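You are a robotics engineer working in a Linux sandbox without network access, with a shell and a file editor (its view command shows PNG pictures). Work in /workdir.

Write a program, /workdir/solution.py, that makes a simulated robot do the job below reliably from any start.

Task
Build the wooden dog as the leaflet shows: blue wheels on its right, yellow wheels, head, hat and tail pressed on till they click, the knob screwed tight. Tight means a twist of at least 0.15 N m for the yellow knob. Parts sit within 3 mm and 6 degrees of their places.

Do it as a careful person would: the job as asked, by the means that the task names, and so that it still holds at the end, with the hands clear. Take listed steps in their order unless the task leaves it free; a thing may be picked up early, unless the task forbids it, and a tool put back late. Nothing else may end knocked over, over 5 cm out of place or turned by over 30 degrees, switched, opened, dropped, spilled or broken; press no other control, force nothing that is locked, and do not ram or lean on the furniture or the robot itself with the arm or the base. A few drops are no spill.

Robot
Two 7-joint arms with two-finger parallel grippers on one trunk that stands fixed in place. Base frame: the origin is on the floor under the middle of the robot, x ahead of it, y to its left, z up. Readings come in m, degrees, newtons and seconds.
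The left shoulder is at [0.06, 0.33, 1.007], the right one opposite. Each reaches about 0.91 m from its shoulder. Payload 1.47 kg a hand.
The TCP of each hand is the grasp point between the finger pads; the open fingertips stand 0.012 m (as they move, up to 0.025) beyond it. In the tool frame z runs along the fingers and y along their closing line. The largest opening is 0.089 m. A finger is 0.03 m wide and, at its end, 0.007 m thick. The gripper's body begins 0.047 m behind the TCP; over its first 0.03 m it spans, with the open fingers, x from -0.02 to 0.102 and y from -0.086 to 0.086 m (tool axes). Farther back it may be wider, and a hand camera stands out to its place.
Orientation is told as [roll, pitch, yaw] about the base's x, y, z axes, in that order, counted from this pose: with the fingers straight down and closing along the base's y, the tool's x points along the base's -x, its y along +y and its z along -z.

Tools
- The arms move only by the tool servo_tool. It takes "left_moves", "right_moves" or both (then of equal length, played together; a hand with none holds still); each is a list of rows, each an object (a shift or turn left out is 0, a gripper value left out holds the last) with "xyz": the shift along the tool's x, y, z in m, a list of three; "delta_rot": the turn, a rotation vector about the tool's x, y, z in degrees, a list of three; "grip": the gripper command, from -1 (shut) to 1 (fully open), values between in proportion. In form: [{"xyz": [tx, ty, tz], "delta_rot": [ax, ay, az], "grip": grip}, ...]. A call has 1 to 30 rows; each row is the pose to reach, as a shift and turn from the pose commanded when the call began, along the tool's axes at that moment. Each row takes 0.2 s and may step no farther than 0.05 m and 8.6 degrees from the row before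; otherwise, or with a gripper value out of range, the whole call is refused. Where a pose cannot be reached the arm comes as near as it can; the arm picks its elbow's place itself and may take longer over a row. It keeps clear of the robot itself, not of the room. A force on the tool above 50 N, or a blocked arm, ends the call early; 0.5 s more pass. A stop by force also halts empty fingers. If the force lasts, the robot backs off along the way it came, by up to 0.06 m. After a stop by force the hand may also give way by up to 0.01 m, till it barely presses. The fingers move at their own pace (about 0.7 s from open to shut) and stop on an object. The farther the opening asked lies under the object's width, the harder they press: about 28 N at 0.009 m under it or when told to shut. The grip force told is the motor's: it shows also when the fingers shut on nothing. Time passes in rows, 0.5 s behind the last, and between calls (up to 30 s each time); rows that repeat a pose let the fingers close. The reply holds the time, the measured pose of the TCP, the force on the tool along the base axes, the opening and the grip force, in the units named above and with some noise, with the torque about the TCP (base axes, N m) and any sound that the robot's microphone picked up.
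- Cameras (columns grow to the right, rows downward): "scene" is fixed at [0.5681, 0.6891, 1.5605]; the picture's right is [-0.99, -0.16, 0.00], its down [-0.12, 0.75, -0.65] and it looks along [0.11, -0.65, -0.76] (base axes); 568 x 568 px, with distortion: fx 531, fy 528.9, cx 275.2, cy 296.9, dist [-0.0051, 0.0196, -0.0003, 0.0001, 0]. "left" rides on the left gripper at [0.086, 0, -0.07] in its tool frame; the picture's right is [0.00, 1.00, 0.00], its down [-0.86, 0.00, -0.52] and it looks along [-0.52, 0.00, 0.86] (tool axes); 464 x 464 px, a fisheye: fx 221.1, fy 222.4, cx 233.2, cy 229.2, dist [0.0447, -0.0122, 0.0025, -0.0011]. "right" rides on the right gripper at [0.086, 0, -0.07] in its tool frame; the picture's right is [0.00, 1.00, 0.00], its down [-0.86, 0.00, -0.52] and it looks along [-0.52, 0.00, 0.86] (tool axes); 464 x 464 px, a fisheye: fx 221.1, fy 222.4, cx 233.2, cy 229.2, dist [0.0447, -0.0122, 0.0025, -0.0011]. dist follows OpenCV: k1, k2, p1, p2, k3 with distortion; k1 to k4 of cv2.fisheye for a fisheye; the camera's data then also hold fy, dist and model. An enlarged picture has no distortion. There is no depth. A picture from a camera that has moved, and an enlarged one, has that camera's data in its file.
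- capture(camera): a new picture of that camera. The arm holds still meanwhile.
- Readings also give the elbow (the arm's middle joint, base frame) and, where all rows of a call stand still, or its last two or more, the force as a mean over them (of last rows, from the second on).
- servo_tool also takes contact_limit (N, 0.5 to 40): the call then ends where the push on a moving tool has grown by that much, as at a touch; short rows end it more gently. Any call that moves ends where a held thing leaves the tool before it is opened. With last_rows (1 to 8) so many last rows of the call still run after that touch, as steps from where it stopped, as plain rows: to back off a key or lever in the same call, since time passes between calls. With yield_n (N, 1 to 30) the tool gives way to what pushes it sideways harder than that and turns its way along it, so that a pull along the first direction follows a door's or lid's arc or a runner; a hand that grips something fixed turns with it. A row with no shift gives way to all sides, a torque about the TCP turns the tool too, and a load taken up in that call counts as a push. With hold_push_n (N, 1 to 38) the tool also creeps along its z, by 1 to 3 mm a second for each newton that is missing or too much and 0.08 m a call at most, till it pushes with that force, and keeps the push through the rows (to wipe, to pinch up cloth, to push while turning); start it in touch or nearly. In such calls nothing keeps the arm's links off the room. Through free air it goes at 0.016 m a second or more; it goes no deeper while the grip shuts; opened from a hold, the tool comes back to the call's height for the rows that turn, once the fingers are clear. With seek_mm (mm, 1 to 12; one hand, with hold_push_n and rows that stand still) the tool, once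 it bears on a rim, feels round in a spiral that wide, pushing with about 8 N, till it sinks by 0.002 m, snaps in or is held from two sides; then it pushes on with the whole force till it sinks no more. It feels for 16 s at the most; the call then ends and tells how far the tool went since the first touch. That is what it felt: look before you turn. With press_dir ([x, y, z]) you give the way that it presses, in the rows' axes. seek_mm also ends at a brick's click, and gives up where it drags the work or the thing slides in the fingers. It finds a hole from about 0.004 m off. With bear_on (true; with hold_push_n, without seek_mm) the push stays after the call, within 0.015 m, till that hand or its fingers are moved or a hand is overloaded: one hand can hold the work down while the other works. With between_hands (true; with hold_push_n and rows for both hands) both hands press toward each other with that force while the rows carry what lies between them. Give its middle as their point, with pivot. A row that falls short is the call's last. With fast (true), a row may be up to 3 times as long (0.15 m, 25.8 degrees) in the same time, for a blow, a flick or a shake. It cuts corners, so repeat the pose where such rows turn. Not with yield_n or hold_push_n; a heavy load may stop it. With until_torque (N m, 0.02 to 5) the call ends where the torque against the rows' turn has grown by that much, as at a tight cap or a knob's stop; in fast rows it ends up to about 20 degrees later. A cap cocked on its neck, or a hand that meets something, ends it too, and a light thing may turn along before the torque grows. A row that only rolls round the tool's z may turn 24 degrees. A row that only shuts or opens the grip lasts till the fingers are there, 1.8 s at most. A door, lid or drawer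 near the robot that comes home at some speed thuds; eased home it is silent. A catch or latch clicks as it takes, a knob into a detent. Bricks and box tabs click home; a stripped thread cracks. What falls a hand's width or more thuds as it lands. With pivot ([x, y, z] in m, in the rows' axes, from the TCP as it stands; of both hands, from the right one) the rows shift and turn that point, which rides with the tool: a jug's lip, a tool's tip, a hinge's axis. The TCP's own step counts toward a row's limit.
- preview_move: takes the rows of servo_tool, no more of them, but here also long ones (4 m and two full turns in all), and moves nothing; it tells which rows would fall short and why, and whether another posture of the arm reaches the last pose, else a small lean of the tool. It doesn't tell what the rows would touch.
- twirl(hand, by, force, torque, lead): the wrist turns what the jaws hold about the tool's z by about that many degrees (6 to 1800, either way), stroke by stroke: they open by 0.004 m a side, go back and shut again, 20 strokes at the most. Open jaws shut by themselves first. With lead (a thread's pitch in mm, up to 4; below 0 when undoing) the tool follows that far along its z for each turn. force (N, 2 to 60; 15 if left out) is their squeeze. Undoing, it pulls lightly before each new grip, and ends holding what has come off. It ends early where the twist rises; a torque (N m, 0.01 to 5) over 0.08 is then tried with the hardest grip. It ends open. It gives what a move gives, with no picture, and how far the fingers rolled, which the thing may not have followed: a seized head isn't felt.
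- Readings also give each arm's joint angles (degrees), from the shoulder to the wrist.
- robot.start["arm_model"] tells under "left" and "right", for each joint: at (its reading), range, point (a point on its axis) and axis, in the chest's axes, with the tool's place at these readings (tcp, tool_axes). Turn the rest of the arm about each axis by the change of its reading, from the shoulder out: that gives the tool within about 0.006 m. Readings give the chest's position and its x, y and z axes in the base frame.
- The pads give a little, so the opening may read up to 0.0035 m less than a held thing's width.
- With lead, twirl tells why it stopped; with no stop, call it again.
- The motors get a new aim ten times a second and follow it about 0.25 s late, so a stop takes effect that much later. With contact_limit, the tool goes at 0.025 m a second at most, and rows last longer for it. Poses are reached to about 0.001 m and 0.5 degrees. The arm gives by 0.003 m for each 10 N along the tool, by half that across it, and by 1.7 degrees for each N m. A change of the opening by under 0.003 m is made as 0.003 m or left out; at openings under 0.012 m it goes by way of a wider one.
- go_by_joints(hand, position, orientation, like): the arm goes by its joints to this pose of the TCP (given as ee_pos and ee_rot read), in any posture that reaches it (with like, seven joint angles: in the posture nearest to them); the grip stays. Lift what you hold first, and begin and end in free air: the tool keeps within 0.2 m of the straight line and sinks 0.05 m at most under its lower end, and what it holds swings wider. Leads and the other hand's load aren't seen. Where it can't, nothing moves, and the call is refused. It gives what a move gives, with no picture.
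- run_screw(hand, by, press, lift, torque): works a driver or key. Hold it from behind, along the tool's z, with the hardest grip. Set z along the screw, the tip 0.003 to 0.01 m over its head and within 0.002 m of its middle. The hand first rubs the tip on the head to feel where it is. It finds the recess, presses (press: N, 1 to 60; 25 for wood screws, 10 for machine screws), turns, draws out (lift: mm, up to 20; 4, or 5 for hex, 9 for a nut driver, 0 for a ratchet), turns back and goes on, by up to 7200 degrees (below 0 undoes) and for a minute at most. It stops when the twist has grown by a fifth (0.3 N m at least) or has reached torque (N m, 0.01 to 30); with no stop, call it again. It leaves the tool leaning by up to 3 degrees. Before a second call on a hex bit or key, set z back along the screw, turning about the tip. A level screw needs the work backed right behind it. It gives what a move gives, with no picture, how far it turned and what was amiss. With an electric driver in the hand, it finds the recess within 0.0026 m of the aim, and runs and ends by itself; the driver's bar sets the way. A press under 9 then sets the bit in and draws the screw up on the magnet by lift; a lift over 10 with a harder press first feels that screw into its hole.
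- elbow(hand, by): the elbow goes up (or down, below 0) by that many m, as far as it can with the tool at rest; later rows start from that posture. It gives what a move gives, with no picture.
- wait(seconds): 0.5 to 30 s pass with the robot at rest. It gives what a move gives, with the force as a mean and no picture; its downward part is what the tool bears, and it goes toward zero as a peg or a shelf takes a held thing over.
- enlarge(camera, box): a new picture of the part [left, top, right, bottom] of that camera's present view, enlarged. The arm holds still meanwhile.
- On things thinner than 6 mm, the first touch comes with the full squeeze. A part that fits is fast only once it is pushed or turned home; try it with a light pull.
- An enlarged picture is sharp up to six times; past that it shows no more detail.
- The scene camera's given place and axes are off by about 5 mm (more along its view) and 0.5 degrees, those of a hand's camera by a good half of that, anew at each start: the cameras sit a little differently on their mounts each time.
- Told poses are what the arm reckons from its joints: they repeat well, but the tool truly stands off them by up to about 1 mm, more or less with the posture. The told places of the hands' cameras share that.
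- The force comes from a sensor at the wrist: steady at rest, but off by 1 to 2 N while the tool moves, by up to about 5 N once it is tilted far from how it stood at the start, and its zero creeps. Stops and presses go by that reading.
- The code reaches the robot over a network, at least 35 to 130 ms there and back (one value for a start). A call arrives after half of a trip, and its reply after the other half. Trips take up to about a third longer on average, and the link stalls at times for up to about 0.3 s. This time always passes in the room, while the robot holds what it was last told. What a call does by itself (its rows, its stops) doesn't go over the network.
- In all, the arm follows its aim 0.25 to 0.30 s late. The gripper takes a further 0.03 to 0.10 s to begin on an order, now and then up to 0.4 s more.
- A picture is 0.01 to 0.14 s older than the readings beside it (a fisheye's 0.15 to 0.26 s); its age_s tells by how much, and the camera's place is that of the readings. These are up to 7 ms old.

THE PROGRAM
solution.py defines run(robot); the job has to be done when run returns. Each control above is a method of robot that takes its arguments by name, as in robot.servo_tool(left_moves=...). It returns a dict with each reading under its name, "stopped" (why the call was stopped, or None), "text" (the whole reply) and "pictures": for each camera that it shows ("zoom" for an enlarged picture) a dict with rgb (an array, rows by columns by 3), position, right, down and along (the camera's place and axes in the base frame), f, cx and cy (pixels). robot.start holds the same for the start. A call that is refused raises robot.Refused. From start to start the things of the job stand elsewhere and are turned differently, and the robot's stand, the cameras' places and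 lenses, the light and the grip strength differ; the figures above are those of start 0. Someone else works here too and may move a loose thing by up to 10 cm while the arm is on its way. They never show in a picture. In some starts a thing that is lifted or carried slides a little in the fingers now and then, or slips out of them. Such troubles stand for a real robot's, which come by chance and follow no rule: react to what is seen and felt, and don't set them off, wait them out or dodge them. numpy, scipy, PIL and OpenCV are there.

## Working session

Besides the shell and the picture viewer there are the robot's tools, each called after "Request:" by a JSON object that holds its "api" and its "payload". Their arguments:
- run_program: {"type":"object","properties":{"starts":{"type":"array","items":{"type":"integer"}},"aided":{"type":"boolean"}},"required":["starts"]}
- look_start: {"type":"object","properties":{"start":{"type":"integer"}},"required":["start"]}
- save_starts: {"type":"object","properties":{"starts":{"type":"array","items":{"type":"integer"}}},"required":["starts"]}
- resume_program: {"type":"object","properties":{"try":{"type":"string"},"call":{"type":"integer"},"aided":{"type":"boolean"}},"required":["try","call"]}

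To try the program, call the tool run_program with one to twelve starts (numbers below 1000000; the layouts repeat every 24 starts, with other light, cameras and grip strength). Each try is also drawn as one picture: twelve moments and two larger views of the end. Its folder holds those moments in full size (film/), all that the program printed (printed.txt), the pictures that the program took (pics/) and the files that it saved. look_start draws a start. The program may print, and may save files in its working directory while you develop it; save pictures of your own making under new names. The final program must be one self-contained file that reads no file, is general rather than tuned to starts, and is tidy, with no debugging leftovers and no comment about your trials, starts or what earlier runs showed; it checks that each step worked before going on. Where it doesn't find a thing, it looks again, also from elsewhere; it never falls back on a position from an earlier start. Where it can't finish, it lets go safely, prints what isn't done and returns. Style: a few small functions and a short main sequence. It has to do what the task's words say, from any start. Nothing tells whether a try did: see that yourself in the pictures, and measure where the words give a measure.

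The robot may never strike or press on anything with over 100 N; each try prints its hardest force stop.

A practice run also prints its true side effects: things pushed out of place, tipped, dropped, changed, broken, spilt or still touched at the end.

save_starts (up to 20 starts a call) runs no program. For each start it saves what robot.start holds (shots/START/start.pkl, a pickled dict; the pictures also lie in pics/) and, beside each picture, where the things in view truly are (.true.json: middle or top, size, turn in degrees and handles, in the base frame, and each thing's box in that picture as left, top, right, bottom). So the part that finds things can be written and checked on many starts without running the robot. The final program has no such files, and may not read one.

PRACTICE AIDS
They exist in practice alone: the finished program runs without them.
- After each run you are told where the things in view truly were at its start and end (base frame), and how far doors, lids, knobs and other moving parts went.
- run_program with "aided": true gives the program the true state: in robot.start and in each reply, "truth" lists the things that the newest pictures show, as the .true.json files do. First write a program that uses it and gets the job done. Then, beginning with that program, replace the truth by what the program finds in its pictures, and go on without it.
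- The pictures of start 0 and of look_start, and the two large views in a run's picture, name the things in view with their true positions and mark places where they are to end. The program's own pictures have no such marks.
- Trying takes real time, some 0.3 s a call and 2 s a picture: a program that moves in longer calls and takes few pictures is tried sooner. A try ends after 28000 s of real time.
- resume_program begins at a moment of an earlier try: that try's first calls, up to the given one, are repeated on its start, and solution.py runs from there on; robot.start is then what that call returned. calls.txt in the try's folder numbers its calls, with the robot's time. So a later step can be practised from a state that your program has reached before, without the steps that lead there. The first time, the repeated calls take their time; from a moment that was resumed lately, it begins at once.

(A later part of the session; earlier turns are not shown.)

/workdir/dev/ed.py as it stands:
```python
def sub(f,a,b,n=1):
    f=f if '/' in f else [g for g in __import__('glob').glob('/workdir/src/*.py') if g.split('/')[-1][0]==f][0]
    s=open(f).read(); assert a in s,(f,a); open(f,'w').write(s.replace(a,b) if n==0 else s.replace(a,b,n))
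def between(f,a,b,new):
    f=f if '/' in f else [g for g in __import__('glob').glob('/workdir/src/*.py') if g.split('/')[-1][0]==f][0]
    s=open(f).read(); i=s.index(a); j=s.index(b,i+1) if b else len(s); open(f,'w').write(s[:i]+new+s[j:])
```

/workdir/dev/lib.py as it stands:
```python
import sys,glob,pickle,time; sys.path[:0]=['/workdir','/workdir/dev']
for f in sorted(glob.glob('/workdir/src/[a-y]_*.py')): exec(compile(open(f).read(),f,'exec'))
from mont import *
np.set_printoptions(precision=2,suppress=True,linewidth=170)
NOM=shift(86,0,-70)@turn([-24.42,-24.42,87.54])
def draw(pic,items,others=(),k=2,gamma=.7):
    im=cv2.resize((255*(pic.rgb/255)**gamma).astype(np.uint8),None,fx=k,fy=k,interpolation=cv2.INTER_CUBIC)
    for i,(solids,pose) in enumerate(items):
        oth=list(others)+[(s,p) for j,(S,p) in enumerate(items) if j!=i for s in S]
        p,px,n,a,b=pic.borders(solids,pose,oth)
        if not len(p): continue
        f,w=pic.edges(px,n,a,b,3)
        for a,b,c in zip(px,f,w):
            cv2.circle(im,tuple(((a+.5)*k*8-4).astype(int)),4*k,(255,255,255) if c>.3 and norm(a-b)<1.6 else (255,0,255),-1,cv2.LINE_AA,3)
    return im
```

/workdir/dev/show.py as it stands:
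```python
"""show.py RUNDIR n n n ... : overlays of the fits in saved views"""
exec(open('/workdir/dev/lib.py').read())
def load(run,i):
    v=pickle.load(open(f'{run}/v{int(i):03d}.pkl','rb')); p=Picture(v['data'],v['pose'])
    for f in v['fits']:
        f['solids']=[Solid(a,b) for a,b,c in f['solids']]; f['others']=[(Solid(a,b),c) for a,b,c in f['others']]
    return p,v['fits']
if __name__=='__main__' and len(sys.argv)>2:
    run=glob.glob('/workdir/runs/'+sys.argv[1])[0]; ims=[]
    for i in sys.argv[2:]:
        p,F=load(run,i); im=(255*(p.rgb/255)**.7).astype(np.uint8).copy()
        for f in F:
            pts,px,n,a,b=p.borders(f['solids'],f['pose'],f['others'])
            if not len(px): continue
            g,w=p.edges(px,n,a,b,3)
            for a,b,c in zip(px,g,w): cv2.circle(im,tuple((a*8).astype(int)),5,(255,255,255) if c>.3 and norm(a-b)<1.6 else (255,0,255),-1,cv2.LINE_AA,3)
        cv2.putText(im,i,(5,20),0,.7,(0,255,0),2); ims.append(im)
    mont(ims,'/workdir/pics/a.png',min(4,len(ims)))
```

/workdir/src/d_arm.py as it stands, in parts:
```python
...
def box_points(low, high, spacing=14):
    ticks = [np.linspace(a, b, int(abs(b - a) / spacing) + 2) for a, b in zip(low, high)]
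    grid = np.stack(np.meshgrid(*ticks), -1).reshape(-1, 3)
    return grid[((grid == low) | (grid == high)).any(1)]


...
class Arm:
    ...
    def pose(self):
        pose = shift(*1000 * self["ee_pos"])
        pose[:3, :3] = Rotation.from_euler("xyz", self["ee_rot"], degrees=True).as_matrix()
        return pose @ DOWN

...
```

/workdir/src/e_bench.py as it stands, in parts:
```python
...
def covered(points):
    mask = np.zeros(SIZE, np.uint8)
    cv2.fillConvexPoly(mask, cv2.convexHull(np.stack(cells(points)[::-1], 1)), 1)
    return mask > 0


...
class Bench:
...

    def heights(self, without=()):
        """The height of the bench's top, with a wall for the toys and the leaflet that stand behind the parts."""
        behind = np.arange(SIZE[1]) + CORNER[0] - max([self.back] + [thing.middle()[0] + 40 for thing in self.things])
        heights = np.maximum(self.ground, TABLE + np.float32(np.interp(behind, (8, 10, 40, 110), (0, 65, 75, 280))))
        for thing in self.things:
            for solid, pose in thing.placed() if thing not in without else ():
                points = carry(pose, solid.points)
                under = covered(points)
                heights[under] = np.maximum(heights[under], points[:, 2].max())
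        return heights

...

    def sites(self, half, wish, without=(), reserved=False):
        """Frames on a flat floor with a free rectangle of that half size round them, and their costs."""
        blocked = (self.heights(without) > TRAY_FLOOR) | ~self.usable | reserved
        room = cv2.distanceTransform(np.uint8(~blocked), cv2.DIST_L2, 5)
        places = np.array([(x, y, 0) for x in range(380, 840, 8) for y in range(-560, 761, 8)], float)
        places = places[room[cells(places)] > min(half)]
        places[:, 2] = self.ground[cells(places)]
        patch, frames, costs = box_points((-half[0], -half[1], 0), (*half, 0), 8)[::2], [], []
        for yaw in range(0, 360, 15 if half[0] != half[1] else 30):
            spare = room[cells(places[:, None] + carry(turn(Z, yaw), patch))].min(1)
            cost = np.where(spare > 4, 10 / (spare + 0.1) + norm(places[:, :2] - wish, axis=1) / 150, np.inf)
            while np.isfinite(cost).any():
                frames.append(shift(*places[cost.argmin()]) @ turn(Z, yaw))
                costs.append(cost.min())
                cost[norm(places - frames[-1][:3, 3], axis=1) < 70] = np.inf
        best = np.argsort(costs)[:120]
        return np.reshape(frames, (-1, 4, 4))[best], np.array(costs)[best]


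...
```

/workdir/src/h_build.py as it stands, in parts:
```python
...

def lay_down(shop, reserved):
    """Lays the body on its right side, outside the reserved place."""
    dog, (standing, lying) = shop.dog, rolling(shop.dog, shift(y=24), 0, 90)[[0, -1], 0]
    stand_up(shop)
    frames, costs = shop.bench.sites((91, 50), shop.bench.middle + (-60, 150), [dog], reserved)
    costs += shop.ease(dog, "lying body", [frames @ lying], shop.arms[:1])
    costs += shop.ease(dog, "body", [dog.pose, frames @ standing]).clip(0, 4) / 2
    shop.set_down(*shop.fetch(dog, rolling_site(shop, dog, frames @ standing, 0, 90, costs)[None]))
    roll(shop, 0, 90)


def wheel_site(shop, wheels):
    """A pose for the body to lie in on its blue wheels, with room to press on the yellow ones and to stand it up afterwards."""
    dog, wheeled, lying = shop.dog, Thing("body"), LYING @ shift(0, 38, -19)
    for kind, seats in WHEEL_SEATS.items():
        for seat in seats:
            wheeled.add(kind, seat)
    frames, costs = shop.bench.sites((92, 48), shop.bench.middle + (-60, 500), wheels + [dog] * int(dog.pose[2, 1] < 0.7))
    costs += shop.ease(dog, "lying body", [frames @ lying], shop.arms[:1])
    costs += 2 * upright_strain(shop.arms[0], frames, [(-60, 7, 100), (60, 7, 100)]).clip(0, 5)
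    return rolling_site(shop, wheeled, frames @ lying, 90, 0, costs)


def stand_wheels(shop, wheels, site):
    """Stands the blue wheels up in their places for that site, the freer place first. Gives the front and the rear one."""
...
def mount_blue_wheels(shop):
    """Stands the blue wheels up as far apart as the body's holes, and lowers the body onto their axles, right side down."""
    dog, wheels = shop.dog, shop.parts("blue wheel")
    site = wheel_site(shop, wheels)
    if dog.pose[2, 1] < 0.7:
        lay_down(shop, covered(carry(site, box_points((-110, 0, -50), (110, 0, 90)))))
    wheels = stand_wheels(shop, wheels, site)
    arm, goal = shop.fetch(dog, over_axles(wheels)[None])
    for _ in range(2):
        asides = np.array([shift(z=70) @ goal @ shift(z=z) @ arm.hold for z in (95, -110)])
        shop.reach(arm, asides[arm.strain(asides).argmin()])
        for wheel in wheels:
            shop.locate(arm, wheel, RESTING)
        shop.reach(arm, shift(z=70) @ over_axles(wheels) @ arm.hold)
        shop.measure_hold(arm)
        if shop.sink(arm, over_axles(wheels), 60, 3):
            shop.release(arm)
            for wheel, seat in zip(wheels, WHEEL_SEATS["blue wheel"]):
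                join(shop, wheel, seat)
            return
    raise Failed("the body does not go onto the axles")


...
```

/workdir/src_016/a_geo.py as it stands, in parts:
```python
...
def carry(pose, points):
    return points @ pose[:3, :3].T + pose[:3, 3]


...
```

View /workdir/pics/a.png

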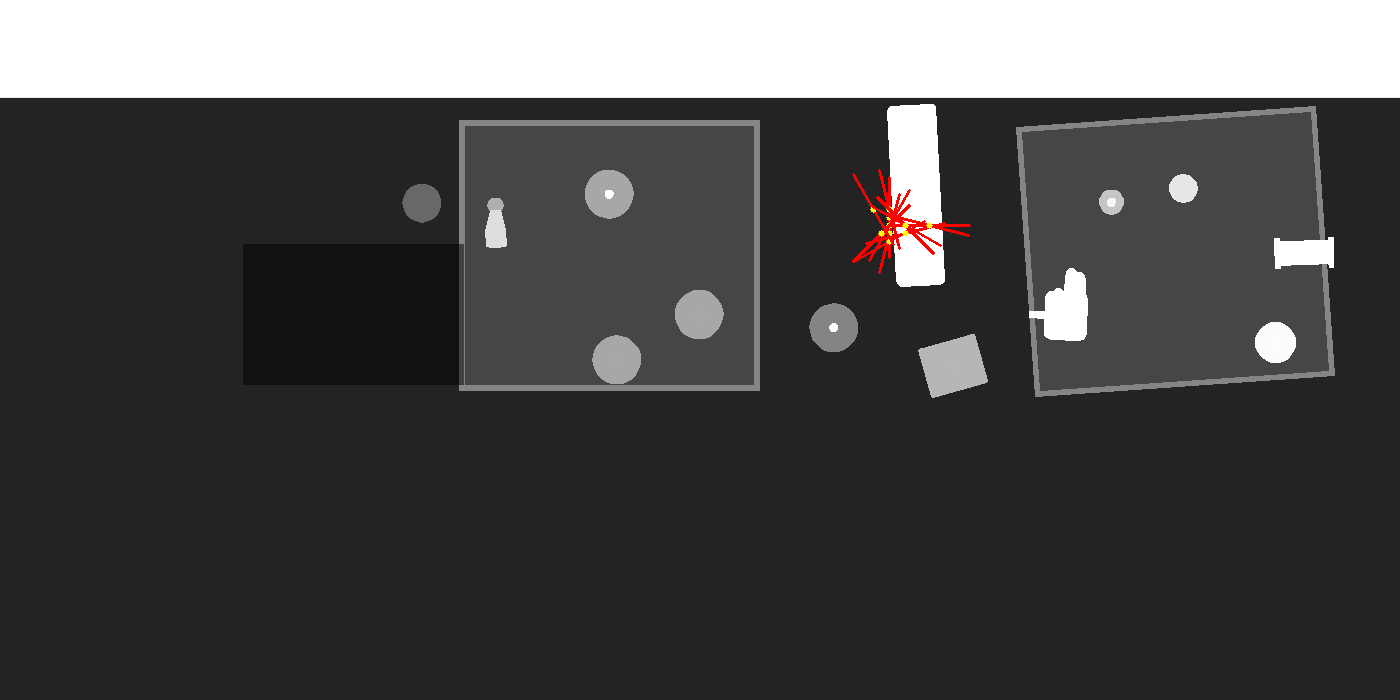

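```bash
cd /workdir && python - <<'E'
exec(open('dev/ed.py').read())
sub('h','''def lay_down(shop, reserved):
    """Lays the body on its right side, outside the reserved place."""''','''def lay_down(shop):
    """Lays the body on its right side."""''')
sub('h','[dog], reserved)','[dog])')
sub('h','wheels + [dog] * int(dog.pose[2, 1] < 0.7))','wheels)')
sub('h','''    site = wheel_site(shop, wheels)
    if dog.pose[2, 1] < 0.7:
        lay_down(shop, covered(carry(site, box_points((-110, 0, -50), (110, 0, 90)))))
    wheels = stand_wheels(shop, wheels, site)
''','''    wheels = stand_wheels(shop, wheels, wheel_site(shop, wheels))
    if dog.pose[2, 1] < 0.7:
        lay_down(shop)
''')
sub('e','without=(), reserved=False):','without=()):')
sub('e',' | ~self.usable | reserved',' | ~self.usable')
E
export N=99; (python dev/dry.py 0 2 3 4 5 7 > /tmp/a.txt 2>&1 &) ; python dev/dry.py 8 9 10 11 12 14 > /tmp/b.txt; sleep 25; cat /tmp/a.txt /tmp/b.txt | sed 's/yell.*post.*post[^ ]*//; s/sadd.*hat[^ ]*//'; python dev/mk.py trace
```

```text
0 blue:L0.4 blue:L0.5 body:R0.7@580,24 post:L1.3/15,40 _bod:L0.3@628,539  body:L0.8@620,0  _tai:L2.8 _tai:L3.0/36,60 tail:L1.7 63s
2 blue:L0.4 blue:L0.3 body:L0.5@620,128 post:L1.3/15,40 _bod:L0.6@591,648  body:L0.4@604,96  _tai:L0.7 _tai:L2.9/36,60 tail:L0.6 65s
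3 blue:L0.3 blue:L0.2 body:L0.5@604,32 post:R1.9/15,40 _bod:L0.4@585,514  body:L0.4@620,-48  tail:L0.7 29s
4 blue:L0.5 blue:L0.5 body:L0.8@660,104 post:L1.5/0,55 _bod:L0.5@708,386  body:L0.8@620,96  _tai:L1.3 _tai:L3.4/36,60 tail:L1.2 42s
5 blue:L0.4 blue:L0.4 body:L1.2/30,30@628,80 post:L1.4/0,55 _bod:L0.7@655,592  body:L0.6@604,72  _tai:L3.4/39,39 _tai:L3.6/28,68 tail:L1.2 59s
7 blue:L0.5 blue:L0.3 body:L0.7/30,30@660,152 post:L2.3/45,10 _bod:L0.9@646,619  body:L0.5@660,120  _tai:L5.9/36,60 tail:L1.4 35s
8 blue:L0.6 blue:L0.4 body:R0.9@612,16 post:L1.5/0,55 _bod:L0.6@607,544  body:L0.5@572,8  _tai:L3.1/36,60 tail:L1.2 48s
9 blue:L0.4 blue:L0.7/30,30 body:R0.7@654,-9 post:R2.6/15,40 _bod:L1.1@631,456  body:L0.6@676,192  _tai:L3.1 _tai:L2.8/36,60 tail:L0.8 62s
10 blue:L0.5 blue:L0.4 body:L0.7@612,56 post:L1.4/0,55 _bod:L0.6@615,600  body:L0.4@572,48  _tai:L4.3 _tai:L3.4/36,60 tail:L1.0 66s
11 blue:L0.2 blue:L0.4 body:L0.7@681,36 post:L1.8/0,55 _bod:L0.6@612,587  body:L0.6@644,48  _tai:L0.8 _tai:L2.8/36,60 tail:L0.8 64s
12 blue:L0.4 blue:L0.5 body:L1.4/30,30@739,222 post:L2.6/0,55 _bod:L0.7@655,496  body:L0.7@660,-40  _tai:L1.4 _tai:L2.9/36,60 tail:R0.9 43s
14 blue:L0.4 blue:L0.5 body:L1.7/45,45@668,176 post:L2.1/45,10 _bod:L0.7@655,496  body:L0.6@628,208  _tai:L2.3 _tai:L3.1/36,60 tail:L1.1 35s
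```

Request:
{"api": "run_program", "payload": {"starts": [2,3]}}

```text
start 2: the program ran to its end; ended at 1242 s after 616 calls; force stops 0; side effects: none; picture: runs/017_start2/film.png
truly, at the start (base frame, m): wooden dog body middle [0.663, 0.139, 0.751], turned 1.0 degrees; blue wheel with axle middle [0.707, 0.296, 0.747], turned 101.0 degrees; blue wheel with axle middle [0.631, 0.508, 0.747], turned -102.0 degrees; gold dog collar middle [0.505, 0.198, 0.71], turned -154.0 degrees; pair of dog ears middle [0.638, -0.076, 0.727], turned 89.0 degrees; green saddle middle [0.568, -0.231, 0.72], turned 85.0 degrees; little drum middle [0.553, -0.313, 0.723], turned -22.0 degrees; yellow wheel middle [0.575, 0.302, 0.717], turned -90.0 degrees; yellow wheel middle [0.545, 0.373, 0.717], turned -163.0 degrees; wooden dog head middle [0.696, -0.004, 0.728], turned 173.0 degrees; yellow knob middle [0.72, -0.286, 0.721], turned -56.0 degrees; wooden dog tail middle [0.676, 0.447, 0.719], turned 41.0 degrees; little blue hat middle [0.693, -0.164, 0.723], turned 93.0 degrees; tray of dog parts middle [0.64, -0.19, 0.712], turned -90.0 degrees
truly, at the end (base frame, m): wooden dog body middle [0.601, 0.104, 0.762], turned 57.0 degrees; blue wheel with axle middle [0.632, 0.156, 0.729], turned 57.0 degrees; blue wheel with axle middle [0.567, 0.056, 0.729], turned -123.0 degrees; gold dog collar middle [0.565, 0.049, 0.771], turned -128.0 degrees; pair of dog ears middle [0.566, 0.05, 0.806], turned 56.0 degrees; green saddle middle [0.606, 0.111, 0.761], turned 57.0 degrees; little drum middle [0.606, 0.111, 0.784], turned -71.0 degrees; yellow wheel middle [0.596, 0.037, 0.729], turned -123.0 degrees; yellow wheel middle [0.662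, 0.137, 0.729], turned -123.0 degrees; wooden dog head middle [0.56, 0.041, 0.805], turned 56.0 degrees; yellow knob middle [0.606, 0.111, 0.809], turned -12.0 degrees; wooden dog tail middle [0.675, 0.449, 0.719], turned 112.0 degrees; little blue hat middle [0.881, 0.03, 0.717], turned 129.0 degrees; tray of wheels middle [0.635, 0.393, 0.712], turned -90.0 degrees; glockenspiel mallet middle [0.762, -0.47, 0.713], turned -90.0 degrees; tray of dog parts middle [0.64, -0.19, 0.712], turned -90.0 degrees
truly, parts that move: left birch drawer slides from 0 (shut) to 304 (open) mm: 0 at the start, 0 to 0 on the way, 0 at the end; top grey drawer slides from 0 (shut) to 296 (open) mm: 0 at the start, 0 to 0 on the way, 0 at the end; middle birch drawer slides from 0 (shut) to 304 (open) mm: 0 at the start, 0 to 0 on the way, 0 at the end
Mishap: the right arm was stopped: stopped in row 3 (right hand): the held thing left the tool; the commanded pose is now the measured one
Mishap: the hat is not where it should be
Mishap: the hat is not to be seen
Mishap: the hat is not to be seen
Not done: putting the hat on, pressing the hat home, putting the tail on, pressing the tail home

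start 3: the program ran to its end; ended at 482 s after 240 calls; force stops 0; side effects: none; picture: runs/017_start3/film.png
truly, at the start (base frame, m): wooden dog body middle [0.668, -0.007, 0.751], turned -140.0 degrees; blue wheel with axle middle [0.631, 0.128, 0.747], turned -54.0 degrees; blue wheel with axle middle [0.481, 0.456, 0.742], turned -164.0 degrees; gold dog collar middle [0.463, 0.02, 0.71], turned -140.0 degrees; pair of dog ears middle [0.523, -0.106, 0.723], turned -96.0 degrees; green saddle middle [0.442, -0.329, 0.718], turned -96.0 degrees; little drum middle [0.59, -0.434, 0.723], turned -114.0 degrees; yellow wheel middle [0.535, 0.15, 0.717], turned -90.0 degrees; yellow wheel middle [0.513, 0.258, 0.717], turned -102.0 degrees; wooden dog head middle [0.527, -0.256, 0.738], turned -70.0 degrees; yellow knob middle [0.65, -0.415, 0.721], turned -90.0 degrees; wooden dog tail middle [0.655, 0.325, 0.734], turned -90.0 degrees; little blue hat middle [0.648, -0.325, 0.723], turned 127.0 degrees; tray of dog parts middle [0.59, -0.34, 0.712], turned -90.0 degrees
truly, at the end (base frame, m): wooden dog body middle [0.604, -0.035, 0.729], turned -180.0 degrees; blue wheel with axle middle [0.64, 0.486, 0.742], turned -28.0 degrees; blue wheel with axle middle [0.524, 0.518, 0.742], turned -174.0 degrees; gold dog collar middle [0.463, 0.02, 0.71], turned -140.0 degrees; pair of dog ears middle [0.523, -0.106, 0.723], turned -96.0 degrees; green saddle middle [0.442, -0.329, 0.718], turned -96.0 degrees; little drum middle [0.59, -0.434, 0.723], turned -114.0 degrees; yellow wheel middle [0.535, 0.15, 0.717], turned -90.0 degrees; yellow wheel middle [0.513, 0.258, 0.717], turned -102.0 degrees; wooden dog head middle [0.527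, -0.256, 0.738], turned -70.0 degrees; yellow knob middle [0.65, -0.415, 0.721], turned -90.0 degrees; wooden dog tail middle [0.655, 0.325, 0.734], turned -90.0 degrees; little blue hat middle [0.648, -0.325, 0.723], turned 127.0 degrees; tray of dog parts middle [0.59, -0.34, 0.712], turned -90.0 degrees; tray of wheels middle [0.595, 0.24, 0.712], turned -90.0 degrees; green hexagon block middle [0.808, -0.449, 0.724], turned -39.0 degrees
truly, parts that move: top grey drawer slides from 0 (shut) to 296 (open) mm: 0 at the start, 0 to 0 on the way, 0 at the end; left birch drawer slides from 0 (shut) to 304 (open) mm: 0 at the start, 0 to 0 on the way, 0 at the end
Mishap: the left hand met something on its way down
Mishap: the left hand met something on its way down
Mishap: the left hand met something on its way down
Not done: mounting the blue wheels, putting the yellow wheel on, pressing the yellow wheel home, putting the yellow wheel on, pressing the yellow wheel home, standing the dog up, putting the saddle on, putting the drum on, putting the knob on, screwing the knob tight, putting the collar on, putting the head on, pressing the head home, putting the ears on, putting the hat on, pressing the hat home, putting the tail on, pressing the tail home
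```

```bash
cd /workdir; grep -E "joints|'contact_limit': 15" runs/017_start2/log.txt | cut -c1-170 | head -12; awk '/^STEP 1 /,/^STEP 5 /' runs/017_start2/log.txt | grep -v "contact_limit': 6" | cut -c1-230;  awk '/^STEP 8 /,/^STEP 10 /' runs/017_start2/log.txt | grep -v "contact_limit': 6" | cut -c1-420
```

```text
     #100 t192 servo l {'contact_limit': 15} [598.8 136.7 798.4] F [1.2, 0.6, 0.1] T [-0.02, 0.07, -0.02] w8.0 g28  
      joints [ 14.8  31.8   5.7 102.5  -4.5  46.3  22.6] [-0.48 -0.29 -0.51  0.19 -0.17 -0.04]
     #101 t194 servo l {'contact_limit': 15} [576.2 136.7 796.8] F [0.6, 0.8, 3.9] T [0.07, 0.03, 0.05] w8.0 g28  
      joints [ 21.9  22.7  -0.9 123.  -15.2  20.7  34.5] [ 1.22 -0.23 -1.58  0.06  0.53  0.1 ]
     #102 t196 servo l {'contact_limit': 15} [551.9 136.7 788.6] F [-3.4, 1.4, 10.2] T [0.18, 0.16, 0.07] w8.0 g28  
      joints [ 55.2  24.4 -36.9 135.3 -39.9  -4.   64.8] [ 0.23 -0.14 -2.71 -0.21  0.03 -0.22]
     #103 t198 servo l {'contact_limit': 15} [535.  136.  768.8] F [0.2, -1.2, 2.1] T [-0.02, 0.12, -0.05] w8.0 g28  
      joints [ 82.7  45.5 -61.9 141.9 -33.  -25.9  75.8] [-2.13  0.67  3.35  0.02 -0.27  0.38]
     #104 t199 servo l {'contact_limit': 15} [521.6 137.4 756.3] F [1.0, -0.2, 1.4] T [0.01, 0.08, -0.05] w8.0 g28  
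      joints [ 85.   48.9 -61.7 144.3 -29.2 -29.1  76.5] [-0.17 -0.65  0.43 -0.07  0.13 -0.24]
     #105 t201 servo l {'contact_limit': 15} [514.7 136.7 743.2] F [0.8, 1.2, 10.5] T [0.04, -0.02, -0.01] w8.0 g28  
      joints [ 85.9  52.2 -60.5 144.8 -26.1 -31.   77.1] [ 4.35  0.12 -2.7   0.27  0.53 -0.16]
STEP 1 putting the yellow wheel on call 146
    v18 search yellow wheel 0.93 [574.44 302.09 710.73] up [-0. -0.  1.]
    v19 fit red 11 share 0.93 at [591.64 647.53 742.55] moved [-0.6   0.04 -0.4  -0.08  0.08  0.11]
    v20 fit yellow 2 share 0.97 at [581.15 587.73 792.47] moved [ 1.17  0.07 -0.68 -0.23 -0.    0.  ]
     #165 t303 servo l {'contact_limit': 3} [579.  587.7 806.9] F [0.2, -0.1, 0.4] T [0.02, 0.04, 0.0] w47.9 g28  
     #170 t310 servo l {'contact_limit': 5} [579.4 587.  796.9] F [0.3, -0.3, 1.1] T [0.06, 0.06, 0.0] w47.9 g28 11: TOUCH 
    v21 fit red 11 share 0.93 at [591.65 647.46 742.71] moved [ 0.01 -0.07  0.16 -0.14 -0.11  0.08]
    v22 fit yellow 2 share 0.97 at [580.36 587.46 771.88] moved [ 0.46 -0.07  2.91  0.4  -0.25  0.06]
    SEATED yellow wheel [ 0.37 -0.31  2.91  0.22 -0.41  0.06]
STEP 2 pressing the yellow wheel home call 176
     #180 t323 servo l {'contact_limit': 3} [579.8 587.2 809.3] F [0.0, -0.2, 0.6] T [0.02, 0.01, 0.0] w0.0 g22 10: TOUCH 
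     #181 t324 servo l {'hold_push_n': 8} [580.7 587.9 809.1] F [-2.0, -1.3, 8.1] T [-0.01, 0.12, 0.0] w0.0 g22  
     #182 t326 servo l {'hold_push_n': 11} [581.2 588.1 809.1] F [-2.7, -1.6, 10.8] T [-0.04, 0.15, 0.0] w0.0 g22  
     #183 t328 servo l {'hold_push_n': 14} [581.4 588.  808.8] F [-3.0, -1.9, 13.4] T [-0.07, 0.19, -0.01] w0.0 g22  
     #184 t329 servo l {'hold_push_n': 17} [581.8 588.4 808.7] F [-3.5, -2.8, 16.7] T [-0.1, 0.18, 0.0] w0.0 g21  
     #185 t330 servo l {'hold_push_n': 20} [582.3 588.8 808.1] F [-5.2, -3.8, 20.0] T [-0.14, 0.24, 0.0] w0.0 g23  heard: snap
    v23 fit red 13 share 0.93 at [592.92 648.62 742.63] moved [ 1.27  1.15 -0.08 -0.05 -0.26  1.19]
STEP 3 putting the yellow wheel on call 189
    v24 search yellow wheel 0.88 [544.18 373.02 710.46] up [-0. -0.  1.]
    v25 fit red 13 share 0.83 at [593.17 648.41 743.81] moved [ 0.24 -0.21  1.18  0.05 -0.1  -0.08]
    v26 fit yellow 2 share 1.00 at [579.13 707.97 789.96] moved [ 0.12  0.05 -0.47 -0.19  0.06 -0.04]
     #208 t364 servo l {'contact_limit': 3} [578.9 709.2 807.2] F [0.6, -0.3, 0.2] T [0.06, 0.09, -0.01] w47.6 g28  
     #213 t372 servo l {'contact_limit': 5} [579.7 708.8 797. ] F [0.0, -0.7, 0.8] T [0.07, 0.02, -0.01] w47.6 g27 11: TOUCH 
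    v27 fit red 13 share 0.81 at [593.11 648.28 743.64] moved [-0.05 -0.12 -0.17 -0.08  0.03 -0.  ]
    v28 fit yellow 2 share 1.00 at [579.77 708.65 771.8 ] moved [ 0.4   0.53  2.66  0.33  0.09 -0.07]
    SEATED yellow wheel [ 0.63  0.21  2.66  0.33 -0.09 -0.08]
STEP 4 pressing the yellow wheel home call 219
     #223 t384 servo l {'contact_limit': 3} [579.5 709.  809.4] F [0.1, -0.7, 0.9] T [0.07, 0.04, -0.01] w0.0 g22 10: TOUCH 
     #224 t386 servo l {'hold_push_n': 8} [579.8 709.1 809.2] F [-1.5, -2.0, 8.4] T [0.06, 0.09, -0.01] w0.0 g22  
     #225 t387 servo l {'hold_push_n': 11} [580.4 709.4 808.8] F [-2.2, -2.3, 11.1] T [-0.05, 0.14, -0.01] w0.0 g22  
     #226 t389 servo l {'hold_push_n': 14} [580.6 709.5 808.8] F [-1.9, -2.3, 13.5] T [-0.02, 0.16, -0.01] w0.0 g22  
     #227 t390 servo l {'hold_push_n': 17} [581.1 709.8 808.8] F [-3.3, -3.6, 17.6] T [-0.05, 0.22, 0.0] w0.0 g22  
     #228 t392 servo l {'hold_push_n': 20} [581.2 710.1 807.7] F [-3.4, -3.3, 18.8] T [-0.1, 0.24, 0.0] w0.0 g22  heard: snap
    v29 fit red 15 share 0.83 at [594.51 649.48 743.98] moved [ 1.4   1.2   0.33 -0.21 -0.27 -0.66]
STEP 5 standing the dog up call 232
STEP 8 putting the knob on call 338
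    v44 search knob 0.82 [ 719.24 -286.5   710.59] up [ 0. -0.  1.]
    v45 fit red 24 share 0.96 at [604.45 103.6  716.6 ] moved [-0.09 -0.16  0.18  0.08  0.05 -0.05]
    v46 fit yellow 1 share 0.74 at [607.61 108.22 815.79] moved [-2.03  0.06  2.69  0.18  1.11  0.05]
    v46 fit yellow 1 share 0.82 at [608.34 108.83 820.74] moved [  0.17   0.11  -1.84   0.55 -11.82   0.03]
     #356 t619 servo r {'contact_limit': 3} [599.5 102.4 839.7] F [0.3, -0.3, 1.6] T [-0.05, 0.13, 0.04] w27.5 g28  
     #361 t625 servo r {'contact_limit': 5} [599.6 102.8 835.7] F [0.1, -0.2, 2.6] T [-0.09, 0.11, 0.01] w27.5 g27 8: TOUCH 
    v47 fit red 24 share 0.94 at [604.2  103.82 715.93] moved [-0.25  0.23 -0.67  0.06  0.21  0.01]
    v48 fit yellow 1 share 0.80 at [608.26 110.79 806.18] moved [-0.05  0.65  9.21  0.16  0.13 -0.  ]
    SEATED knob [ 0.47  0.56  9.2   0.2  -0.02 -0.  ]
STEP 9 screwing the knob tight call 367
     #373 t674 twirl l {'by': 540, 'lead': 2, 'torque': 0.1} [607.7 110.6 832.1] F [-0.2, -0.6, 0.5] T [0.07, -0.01, 0.0] w41.7 g0  fingers rolled: 540.0 | strokes: 4
    v49 fit red 25 share 0.69 at [604.58 103.78 715.63] moved [ 0.38 -0.04 -0.3  -0.24 -0.51 -0.52]
    v50 fit yellow 1 share 0.57 at [607.21 110.7  802.67] moved [-1.11  0.63 -3.3   0.08  0.18 -0.02]
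    twirled [ 0.12 -0.84  6.   -0.76 -0.08  0.49] [  -3.4   35.2   30.8   96.3  -21.9   54.4 -144.7]
     #378 t716 twirl l {'by': 540, 'lead': 2, 'torque': 0.1} [607.  110.5 830.7] F [-0.2, -0.6, 0.5] T [0.08, -0.03, 0.0] w41.7 g0  fingers rolled: 540.0 | strokes: 4
    v51 fit red 25 share 0.66 at [604.55 104.05 716.2 ] moved [-0.04  0.27  0.57 -0.19 -0.02 -0.55]
    v52 fit yellow 1 share 0.62 at [607.45 110.81 800.98] moved [ 0.24  0.11 -1.7   0.83 -0.19  0.01]
    twirled [ 0.37 -0.43  3.75 -1.13  0.89  1.05] [  -5.8   36.1   33.7   96.5  -23.8   54.5 -143.2]
     #383 t757 twirl l {'by': 540, 'lead': 2, 'torque': 0.1} [606.7 111.  829.6] F [-0.4, -0.5, 0.5] T [0.06, -0.05, -0.01] w41.7 g0  fingers rolled: 540.0 | strokes: 4
    v53 fit red 25 share 0.70 at [602.74 104.28 716.15] moved [-1.8   0.23 -0.05  0.    0.07  0.17]
    v54 fit yellow 1 share 0.69 at [606.52 111.22 798.52] moved [-0.94  0.41 -2.46  0.17  0.18  0.  ]
    twirled [-0.17  0.13  1.34 -1.3   0.98  0.88] [  -7.5   36.3   35.3   97.3  -24.5   53.7 -143. ]
     #388 t799 twirl l {'by': 540, 'lead': 2, 'torque': 0.1} [606.4 112.7 827.9] F [-0.4, -0.4, 0.5] T [0.04, -0.06, 0.0] w41.7 g0  fingers rolled: 540.0 | strokes: 4
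    v55 fit red 25 share 0.71 at [602.56 105.06 716.07] moved [-0.18  0.78 -0.08 -0.   -0.01 -3.27]
    v56 fit yellow 1 share 0.84 at [606.3  111.69 797.22] moved [-0.21  0.47 -1.3  -0.04  0.02  0.05]
    twirled [ 0.13 -0.17  0.12 -1.35  0.92  4.2 ] [  -7.9   37.1   35.8   96.5  -24.9   54.8 -142.9]
STEP 10 putting the collar on call 394
```

```bash
cd /workdir && awk '/^STEP 10 /,0' runs/017_start2/log.txt | grep -v "v.. search .* up XX" | cut -c1-210 | head -120
```

```text
STEP 10 putting the collar on call 394
     #398 t815 servo l {'contact_limit': 6} [492.6 216.2 799.1] F [0.3, -0.3, 0.4] T [0.04, 0.07, -0.02] w53.6 g0  
    v57 search collar 0.89 [504.69 198.65 705.43] up [-0.  0.  1.]
     #404 t825 servo l {'contact_limit': 6} [505.  198.6 735. ] F [-0.5, -0.6, 0.5] T [0.07, -0.07, 0.0] w49.6 g0  
     #408 t833 servo l {'contact_limit': 6} [565.4  51.2 828.6] F [-0.4, -0.4, 0.7] T [0.04, -0.04, 0.0] w38.1 g28  
    v58 fit red 25 share 0.74 at [601.69 104.99 716.1 ] moved [-0.88 -0.06  0.03  0.07  0.53  0.41]
    v59 fit gold 2 share 0.74 at [564.98  51.3  799.47] moved [-0.42  0.04  0.14 -0.22  0.11  0.02]
    v59 fit gold 2 share 0.74 at [564.98  51.29 799.49] moved [-0.41  0.04  0.13 -0.26  0.15  0.08]
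     #414 t839 servo l {'contact_limit': 3} [565.3  49.5 819.6] F [-0.7, -0.2, 0.9] T [0.01, -0.09, 0.0] w38.1 g28  
     #419 t848 servo l {'contact_limit': 5} [566.   49.6 797.3] F [-0.6, -0.7, 0.8] T [0.08, -0.08, 0.0] w37.6 g28 19: TOUCH 
    v60 fit red 25 share 0.78 at [601.76 104.71 716.26] moved [ 0.07 -0.28  0.16  0.08  0.17  0.18]
    v61 fit gold 2 share 0.99 at [565.17  49.74 766.5 ] moved [-0.31  0.09  0.16 -0.75 -0.3   0.12]
    SEATED collar [-0.24  0.22  0.16 -0.81  0.06  0.11]
STEP 11 putting the head on call 425
     #428 t858 servo l {'contact_limit': 6} [664.4  -0.3 798.5] F [0.1, -0.3, 0.8] T [0.05, 0.05, 0.0] w49.6 g0  
    v62 search head 0.84 [681.83 -31.66 728.01] up [ 0. -1. -0.]
     #435 t877 servo l {'contact_limit': 6} [696.3  -9.7 743.4] F [0.1, -0.5, -0.4] T [0.01, 0.03, -0.01] w82.8 g0  
     #439 t888 servo l {'contact_limit': 6} [ 579.3 -187.2  758.4] F [0.0, -0.5, 2.8] T [0.03, 0.48, 0.04] w68.0 g28  
    v63 fit red 6 share 0.59 at [ 595.08 -177.13  735.09] moved [-0.18  1.46 -0.15  0.41  0.96 -0.04]
    v63 fit red 6 share 0.62 at [ 595.13 -177.1   735.06] moved [-0.19  1.43 -0.1   0.47  1.   -0.  ]
     #444 t893 servo l {'contact_limit': 4} [ 580.8 -185.4  738.4] F [0.4, -0.4, 2.7] T [0.03, 0.48, 0.03] w68.0 g28  
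     #449 t900 servo l {'contact_limit': 3} [ 581.  -185.7  734. ] F [0.3, -0.6, 4.1] T [0.08, 0.43, 0.06] w68.0 g28 8: TOUCH 
    v64 search head 0.86 [ 595.44 -175.63  709.93] up [ 0. -0.  1.]
     #461 t928 servo r {'contact_limit': 6} [ 595.1 -176.2  745.9] F [-0.1, 0.4, -0.2] T [-0.05, -0.01, 0.01] w57.6 g0  
    v65 fit red 27 share 0.82 at [601.51 104.64 716.32] moved [-0.25 -0.07  0.06 -0.28 -0.   -0.07]
    v66 fit red 6 share 0.68 at [565.91  49.04 799.46] moved [-0.19  0.23  0.26 -0.62 -0.67 -0.1 ]
    v66 fit red 6 share 0.68 at [565.92  49.03 799.46] moved [-0.19  0.24  0.26 -0.64 -0.69 -0.12]
     #470 t940 servo r {'contact_limit': 3} [565.1  49.7 826.6] F [-0.1, 0.5, -1.0] T [-0.07, -0.01, 0.01] w46.1 g28  
     #475 t947 servo r {'contact_limit': 5} [565.4  50.2 813.8] F [-0.3, -0.3, 2.2] T [-0.1, 0.02, 0.01] w46.1 g28  
    v67 fit red 27 share 0.85 at [601.42 104.59 716.23] moved [-0.08 -0.05 -0.09  0.02  0.02  0.03]
    v68 fit red 6 share 0.90 at [565.44  49.86 778.04] moved [ 0.26  0.05  1.47 -0.33 -0.44 -0.39]
    SEATED head [-0.18  0.18  1.47  0.55 -0.02 -0.39]
STEP 12 pressing the head home call 481
     #483 t956 servo r  [565.8  50.  868.8] F [0.1, 0.1, -0.3] T [-0.02, 0.01, 0.0] w0.0 g22 3: the held thing left the tool 
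MISHAP the right arm was stopped: stopped in row 3 (right hand): the held thing left the tool; the commanded pose is now the measured one
    v69 search body 0.60 [600.94 104.51 715.95] up [ 0.01 -0.    1.  ]
    v69 search ears 0.78 [636.81 -76.38 709.91] up [0. 0. 1.]
    v69 search hat 0.67 [ 692.75 -164.16  709.92] up [0. 0. 1.]
    v69 search tail 0.80 [655.34 431.47 721.77] up [-0.99  0.   -0.1 ]
     #505 t1013 servo l {'contact_limit': 3} [565.6  48.6 859.1] F [-0.5, 0.0, 1.5] T [0.02, -0.01, -0.02] w0.0 g22 10: TOUCH 
     #506 t1014 servo l {'hold_push_n': 8} [566.   48.7 858.7] F [-1.3, -0.4, 7.5] T [0.08, -0.03, -0.01] w0.0 g22  
     #507 t1016 servo l {'hold_push_n': 11} [567.3  48.8 857.9] F [-0.5, -0.1, 9.9] T [0.09, -0.03, -0.01] w0.0 g23  
     #508 t1017 servo l {'hold_push_n': 14} [566.8  48.3 857.3] F [-2.4, 0.6, 13.4] T [0.1, 0.02, 0.03] w0.0 g22  heard: snap
    v73 fit red 33 share 0.84 at [601.63 104.5  716.03] moved [ 0.69 -0.01  0.08  0.09  0.02  0.08]
STEP 13 putting the ears on call 512
     #516 t1030 servo l {'contact_limit': 6} [617.7 -64.9 799. ] F [0.2, -0.6, 0.9] T [0.1, 0.08, 0.01] w0.0 g22  
    v74 search ears 0.71 [637.61 -75.62 709.58] up [-0.  0.  1.]
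     #524 t1049 servo r {'contact_limit': 6} [637.5 -77.7 743.1] F [-0.4, 0.8, 0.4] T [-0.14, -0.06, 0.0] w70.0 g0  
     #528 t1057 servo r {'contact_limit': 6} [564.1  47.4 864.7] F [-0.2, 0.4, 0.4] T [-0.07, -0.02, 0.01] w58.8 g27  
    v75 fit red 33 share 0.86 at [602.03 104.54 716.17] moved [ 0.4   0.04  0.14  0.03 -0.16 -0.06]
    v76 fit brown 4 share 0.70 at [565.46  48.44 831.87] moved [-0.61  0.57 -1.19 -0.46 -0.03 -0.63]
    v76 fit brown 4 share 0.71 at [565.5   48.46 831.93] moved [-0.56  0.59 -1.23 -0.52 -0.02 -0.69]
     #534 t1063 servo r {'contact_limit': 3} [565.1  48.9 853.7] F [-0.2, 0.6, 0.5] T [-0.1, -0.02, 0.01] w58.8 g28  
     #539 t1072 servo r {'contact_limit': 5} [565.3  48.7 825.1] F [-0.1, 0.4, 0.7] T [-0.09, -0.01, 0.01] w58.8 g28  
     #540 t1074 servo r {'contact_limit': 5} [565.4  48.6 821.9] F [-0.9, -0.1, 3.9] T [-0.15, -0.09, -0.01] w58.8 g28  
    v77 fit red 33 share 0.86 at [602.31 104.42 715.94] moved [ 0.28 -0.12 -0.23 -0.01 -0.07  0.03]
    v78 fit brown 4 share 0.89 at [566.42  50.22 788.88] moved [ 0.33  0.75  0.77  0.34 -0.05 -0.67]
    SEATED ears [ 0.81  0.14  0.77  0.15 -0.32 -0.67]
STEP 14 putting the hat on call 546
     #549 t1089 servo r {'contact_limit': 6} [ 670.2 -164.8  799.4] F [0.5, -0.5, 1.8] T [0.07, 0.18, 0.06] w70.7 g0  
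    v79 search hat 0.83 [ 691.97 -164.15  709.58] up [-0.  0.  1.]
     #555 t1099 servo r {'contact_limit': 6} [ 692.  -164.5  737.7] F [-0.2, 0.1, 0.0] T [-0.02, -0.03, 0.03] w36.0 g0  
    v80 fit red 37 share 0.84 at [601.96 104.58 715.76] moved [-0.35  0.16 -0.18  0.01  0.23  0.1 ]
    v81 fit blue 2 share 0.95 at [564.77  47.89 844.25] moved [-2.45  0.06  1.44 -0.17 -1.02 -0.01]
     #564 t1111 servo r {'contact_limit': 3} [568.2  51.  865.5] F [0.0, 0.0, 0.0] T [0.0, 0.0, 0.03] w22.8 g28  
     #569 t1117 servo r {'contact_limit': 5} [568.7  51.7 861.1] F [0.0, 0.3, 0.8] T [-0.05, -0.03, 0.03] w22.8 g28 8: TOUCH 
     #570 t1134 servo r {'hold_push_n': 10, 'seek_mm': 3} [568.2  51.4 860.6] F [0.5, -1.6, 8.7] T [-0.09, -0.05, 0.02] w22.8 g28  the right tool went since the first touch: [-0.0006, -0.0004, -0.0004]
     #571 t1136 servo r {'contact_limit': 3} [568.6  52.  859.7] F [0.1, 0.3, 0.2] T [-0.05, -0.01, 0.02] w22.8 g28 5: TOUCH 
    v82 fit red 37 share 0.86 at [600.26 104.14 715.97] moved [-1.7  -0.44  0.21 -0.01 -0.12  0.44]
    v83 fit blue 2 share 0.13 at [565.32  49.31 816.74] moved [ 0.44  0.42 -6.47  0.01 -0.01  0.04]
MISHAP the hat is not where it should be
    v84 search body 0.54 [600.07 104.75 716.68] up [ 0. -0.  1.]
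    v84 search hat 0.18 [813.86 -98.68 717.05] up [-1.  0.  0.]
    v84 search tail 0.78 [656.22 433.69 721.75] up [-0.99  0.   -0.1 ]
MISHAP the hat is not to be seen
    v88 search body 0.57 [599.79 104.71 716.58] up [ 0.   -0.01  1.  ]
    v88 search hat 0.29 [833.43 -54.33 717.01] up [-1.  0. -0.]
    v88 search tail 0.80 [655.33 434.36 721.76] up [-0.99  0.   -0.1 ]
MISHAP the hat is not to be seen
```

```bash
cd /workdir && grep -E -B4 "MISHAP" runs/017_start3/log.txt | cut -c1-200 | head -12; python dev/show.py '017_start2' 46 50 56 63 66 79 81 83; cp pics/a.png pics/b.png; ls runs/017_start3/v0*.pkl | tail -1; python dev/show.py '017_start3' 14 15 16 17
```

```text
    v13 search body 0.87 [604.7  -38.56 729.38] up [-0.  1. -0.]
     #117 t221 servo r {'contact_limit': 6} [593.2 -33.7 799.7] F [-0.1, 0.1, 0.1] T [-0.03, -0.01, 0.0] w20.4 g0  
    v14 search body 0.88 [604.9  -38.61 729.68] up [-0.01  1.   -0.  ]
     #125 t242 servo l {'contact_limit': 6} [589.2 -14.9 753.5] F [-0.5, 0.9, 1.7] T [-0.07, -0.03, 0.0] w61.4 g0 16: TOUCH 
MISHAP the left hand met something on its way down
--
     #190 t366 servo l {'contact_limit': 3} [524.2 518.8 762.7] F [0.2, 0.1, -0.4] T [0.0, 0.0, -0.01] w8.1 g28 6: TOUCH 
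     #196 t378 servo r {'contact_limit': 6} [587.  -25.8 799.9] F [-0.4, 0.2, 0.2] T [-0.03, -0.04, -0.02] w32.6 g0  
    v23 search body 0.82 [605.05 -38.54 729.86] up [-0.  1. -0.]
     #204 t401 servo l {'contact_limit': 6} [589.3 -15.2 752.9] F [-0.3, 1.0, 0.9] T [-0.06, 0.0, -0.01] w62.2 g0 16: TOUCH 
MISHAP the left hand met something on its way down
--
runs/017_start3/v028.pkl
```

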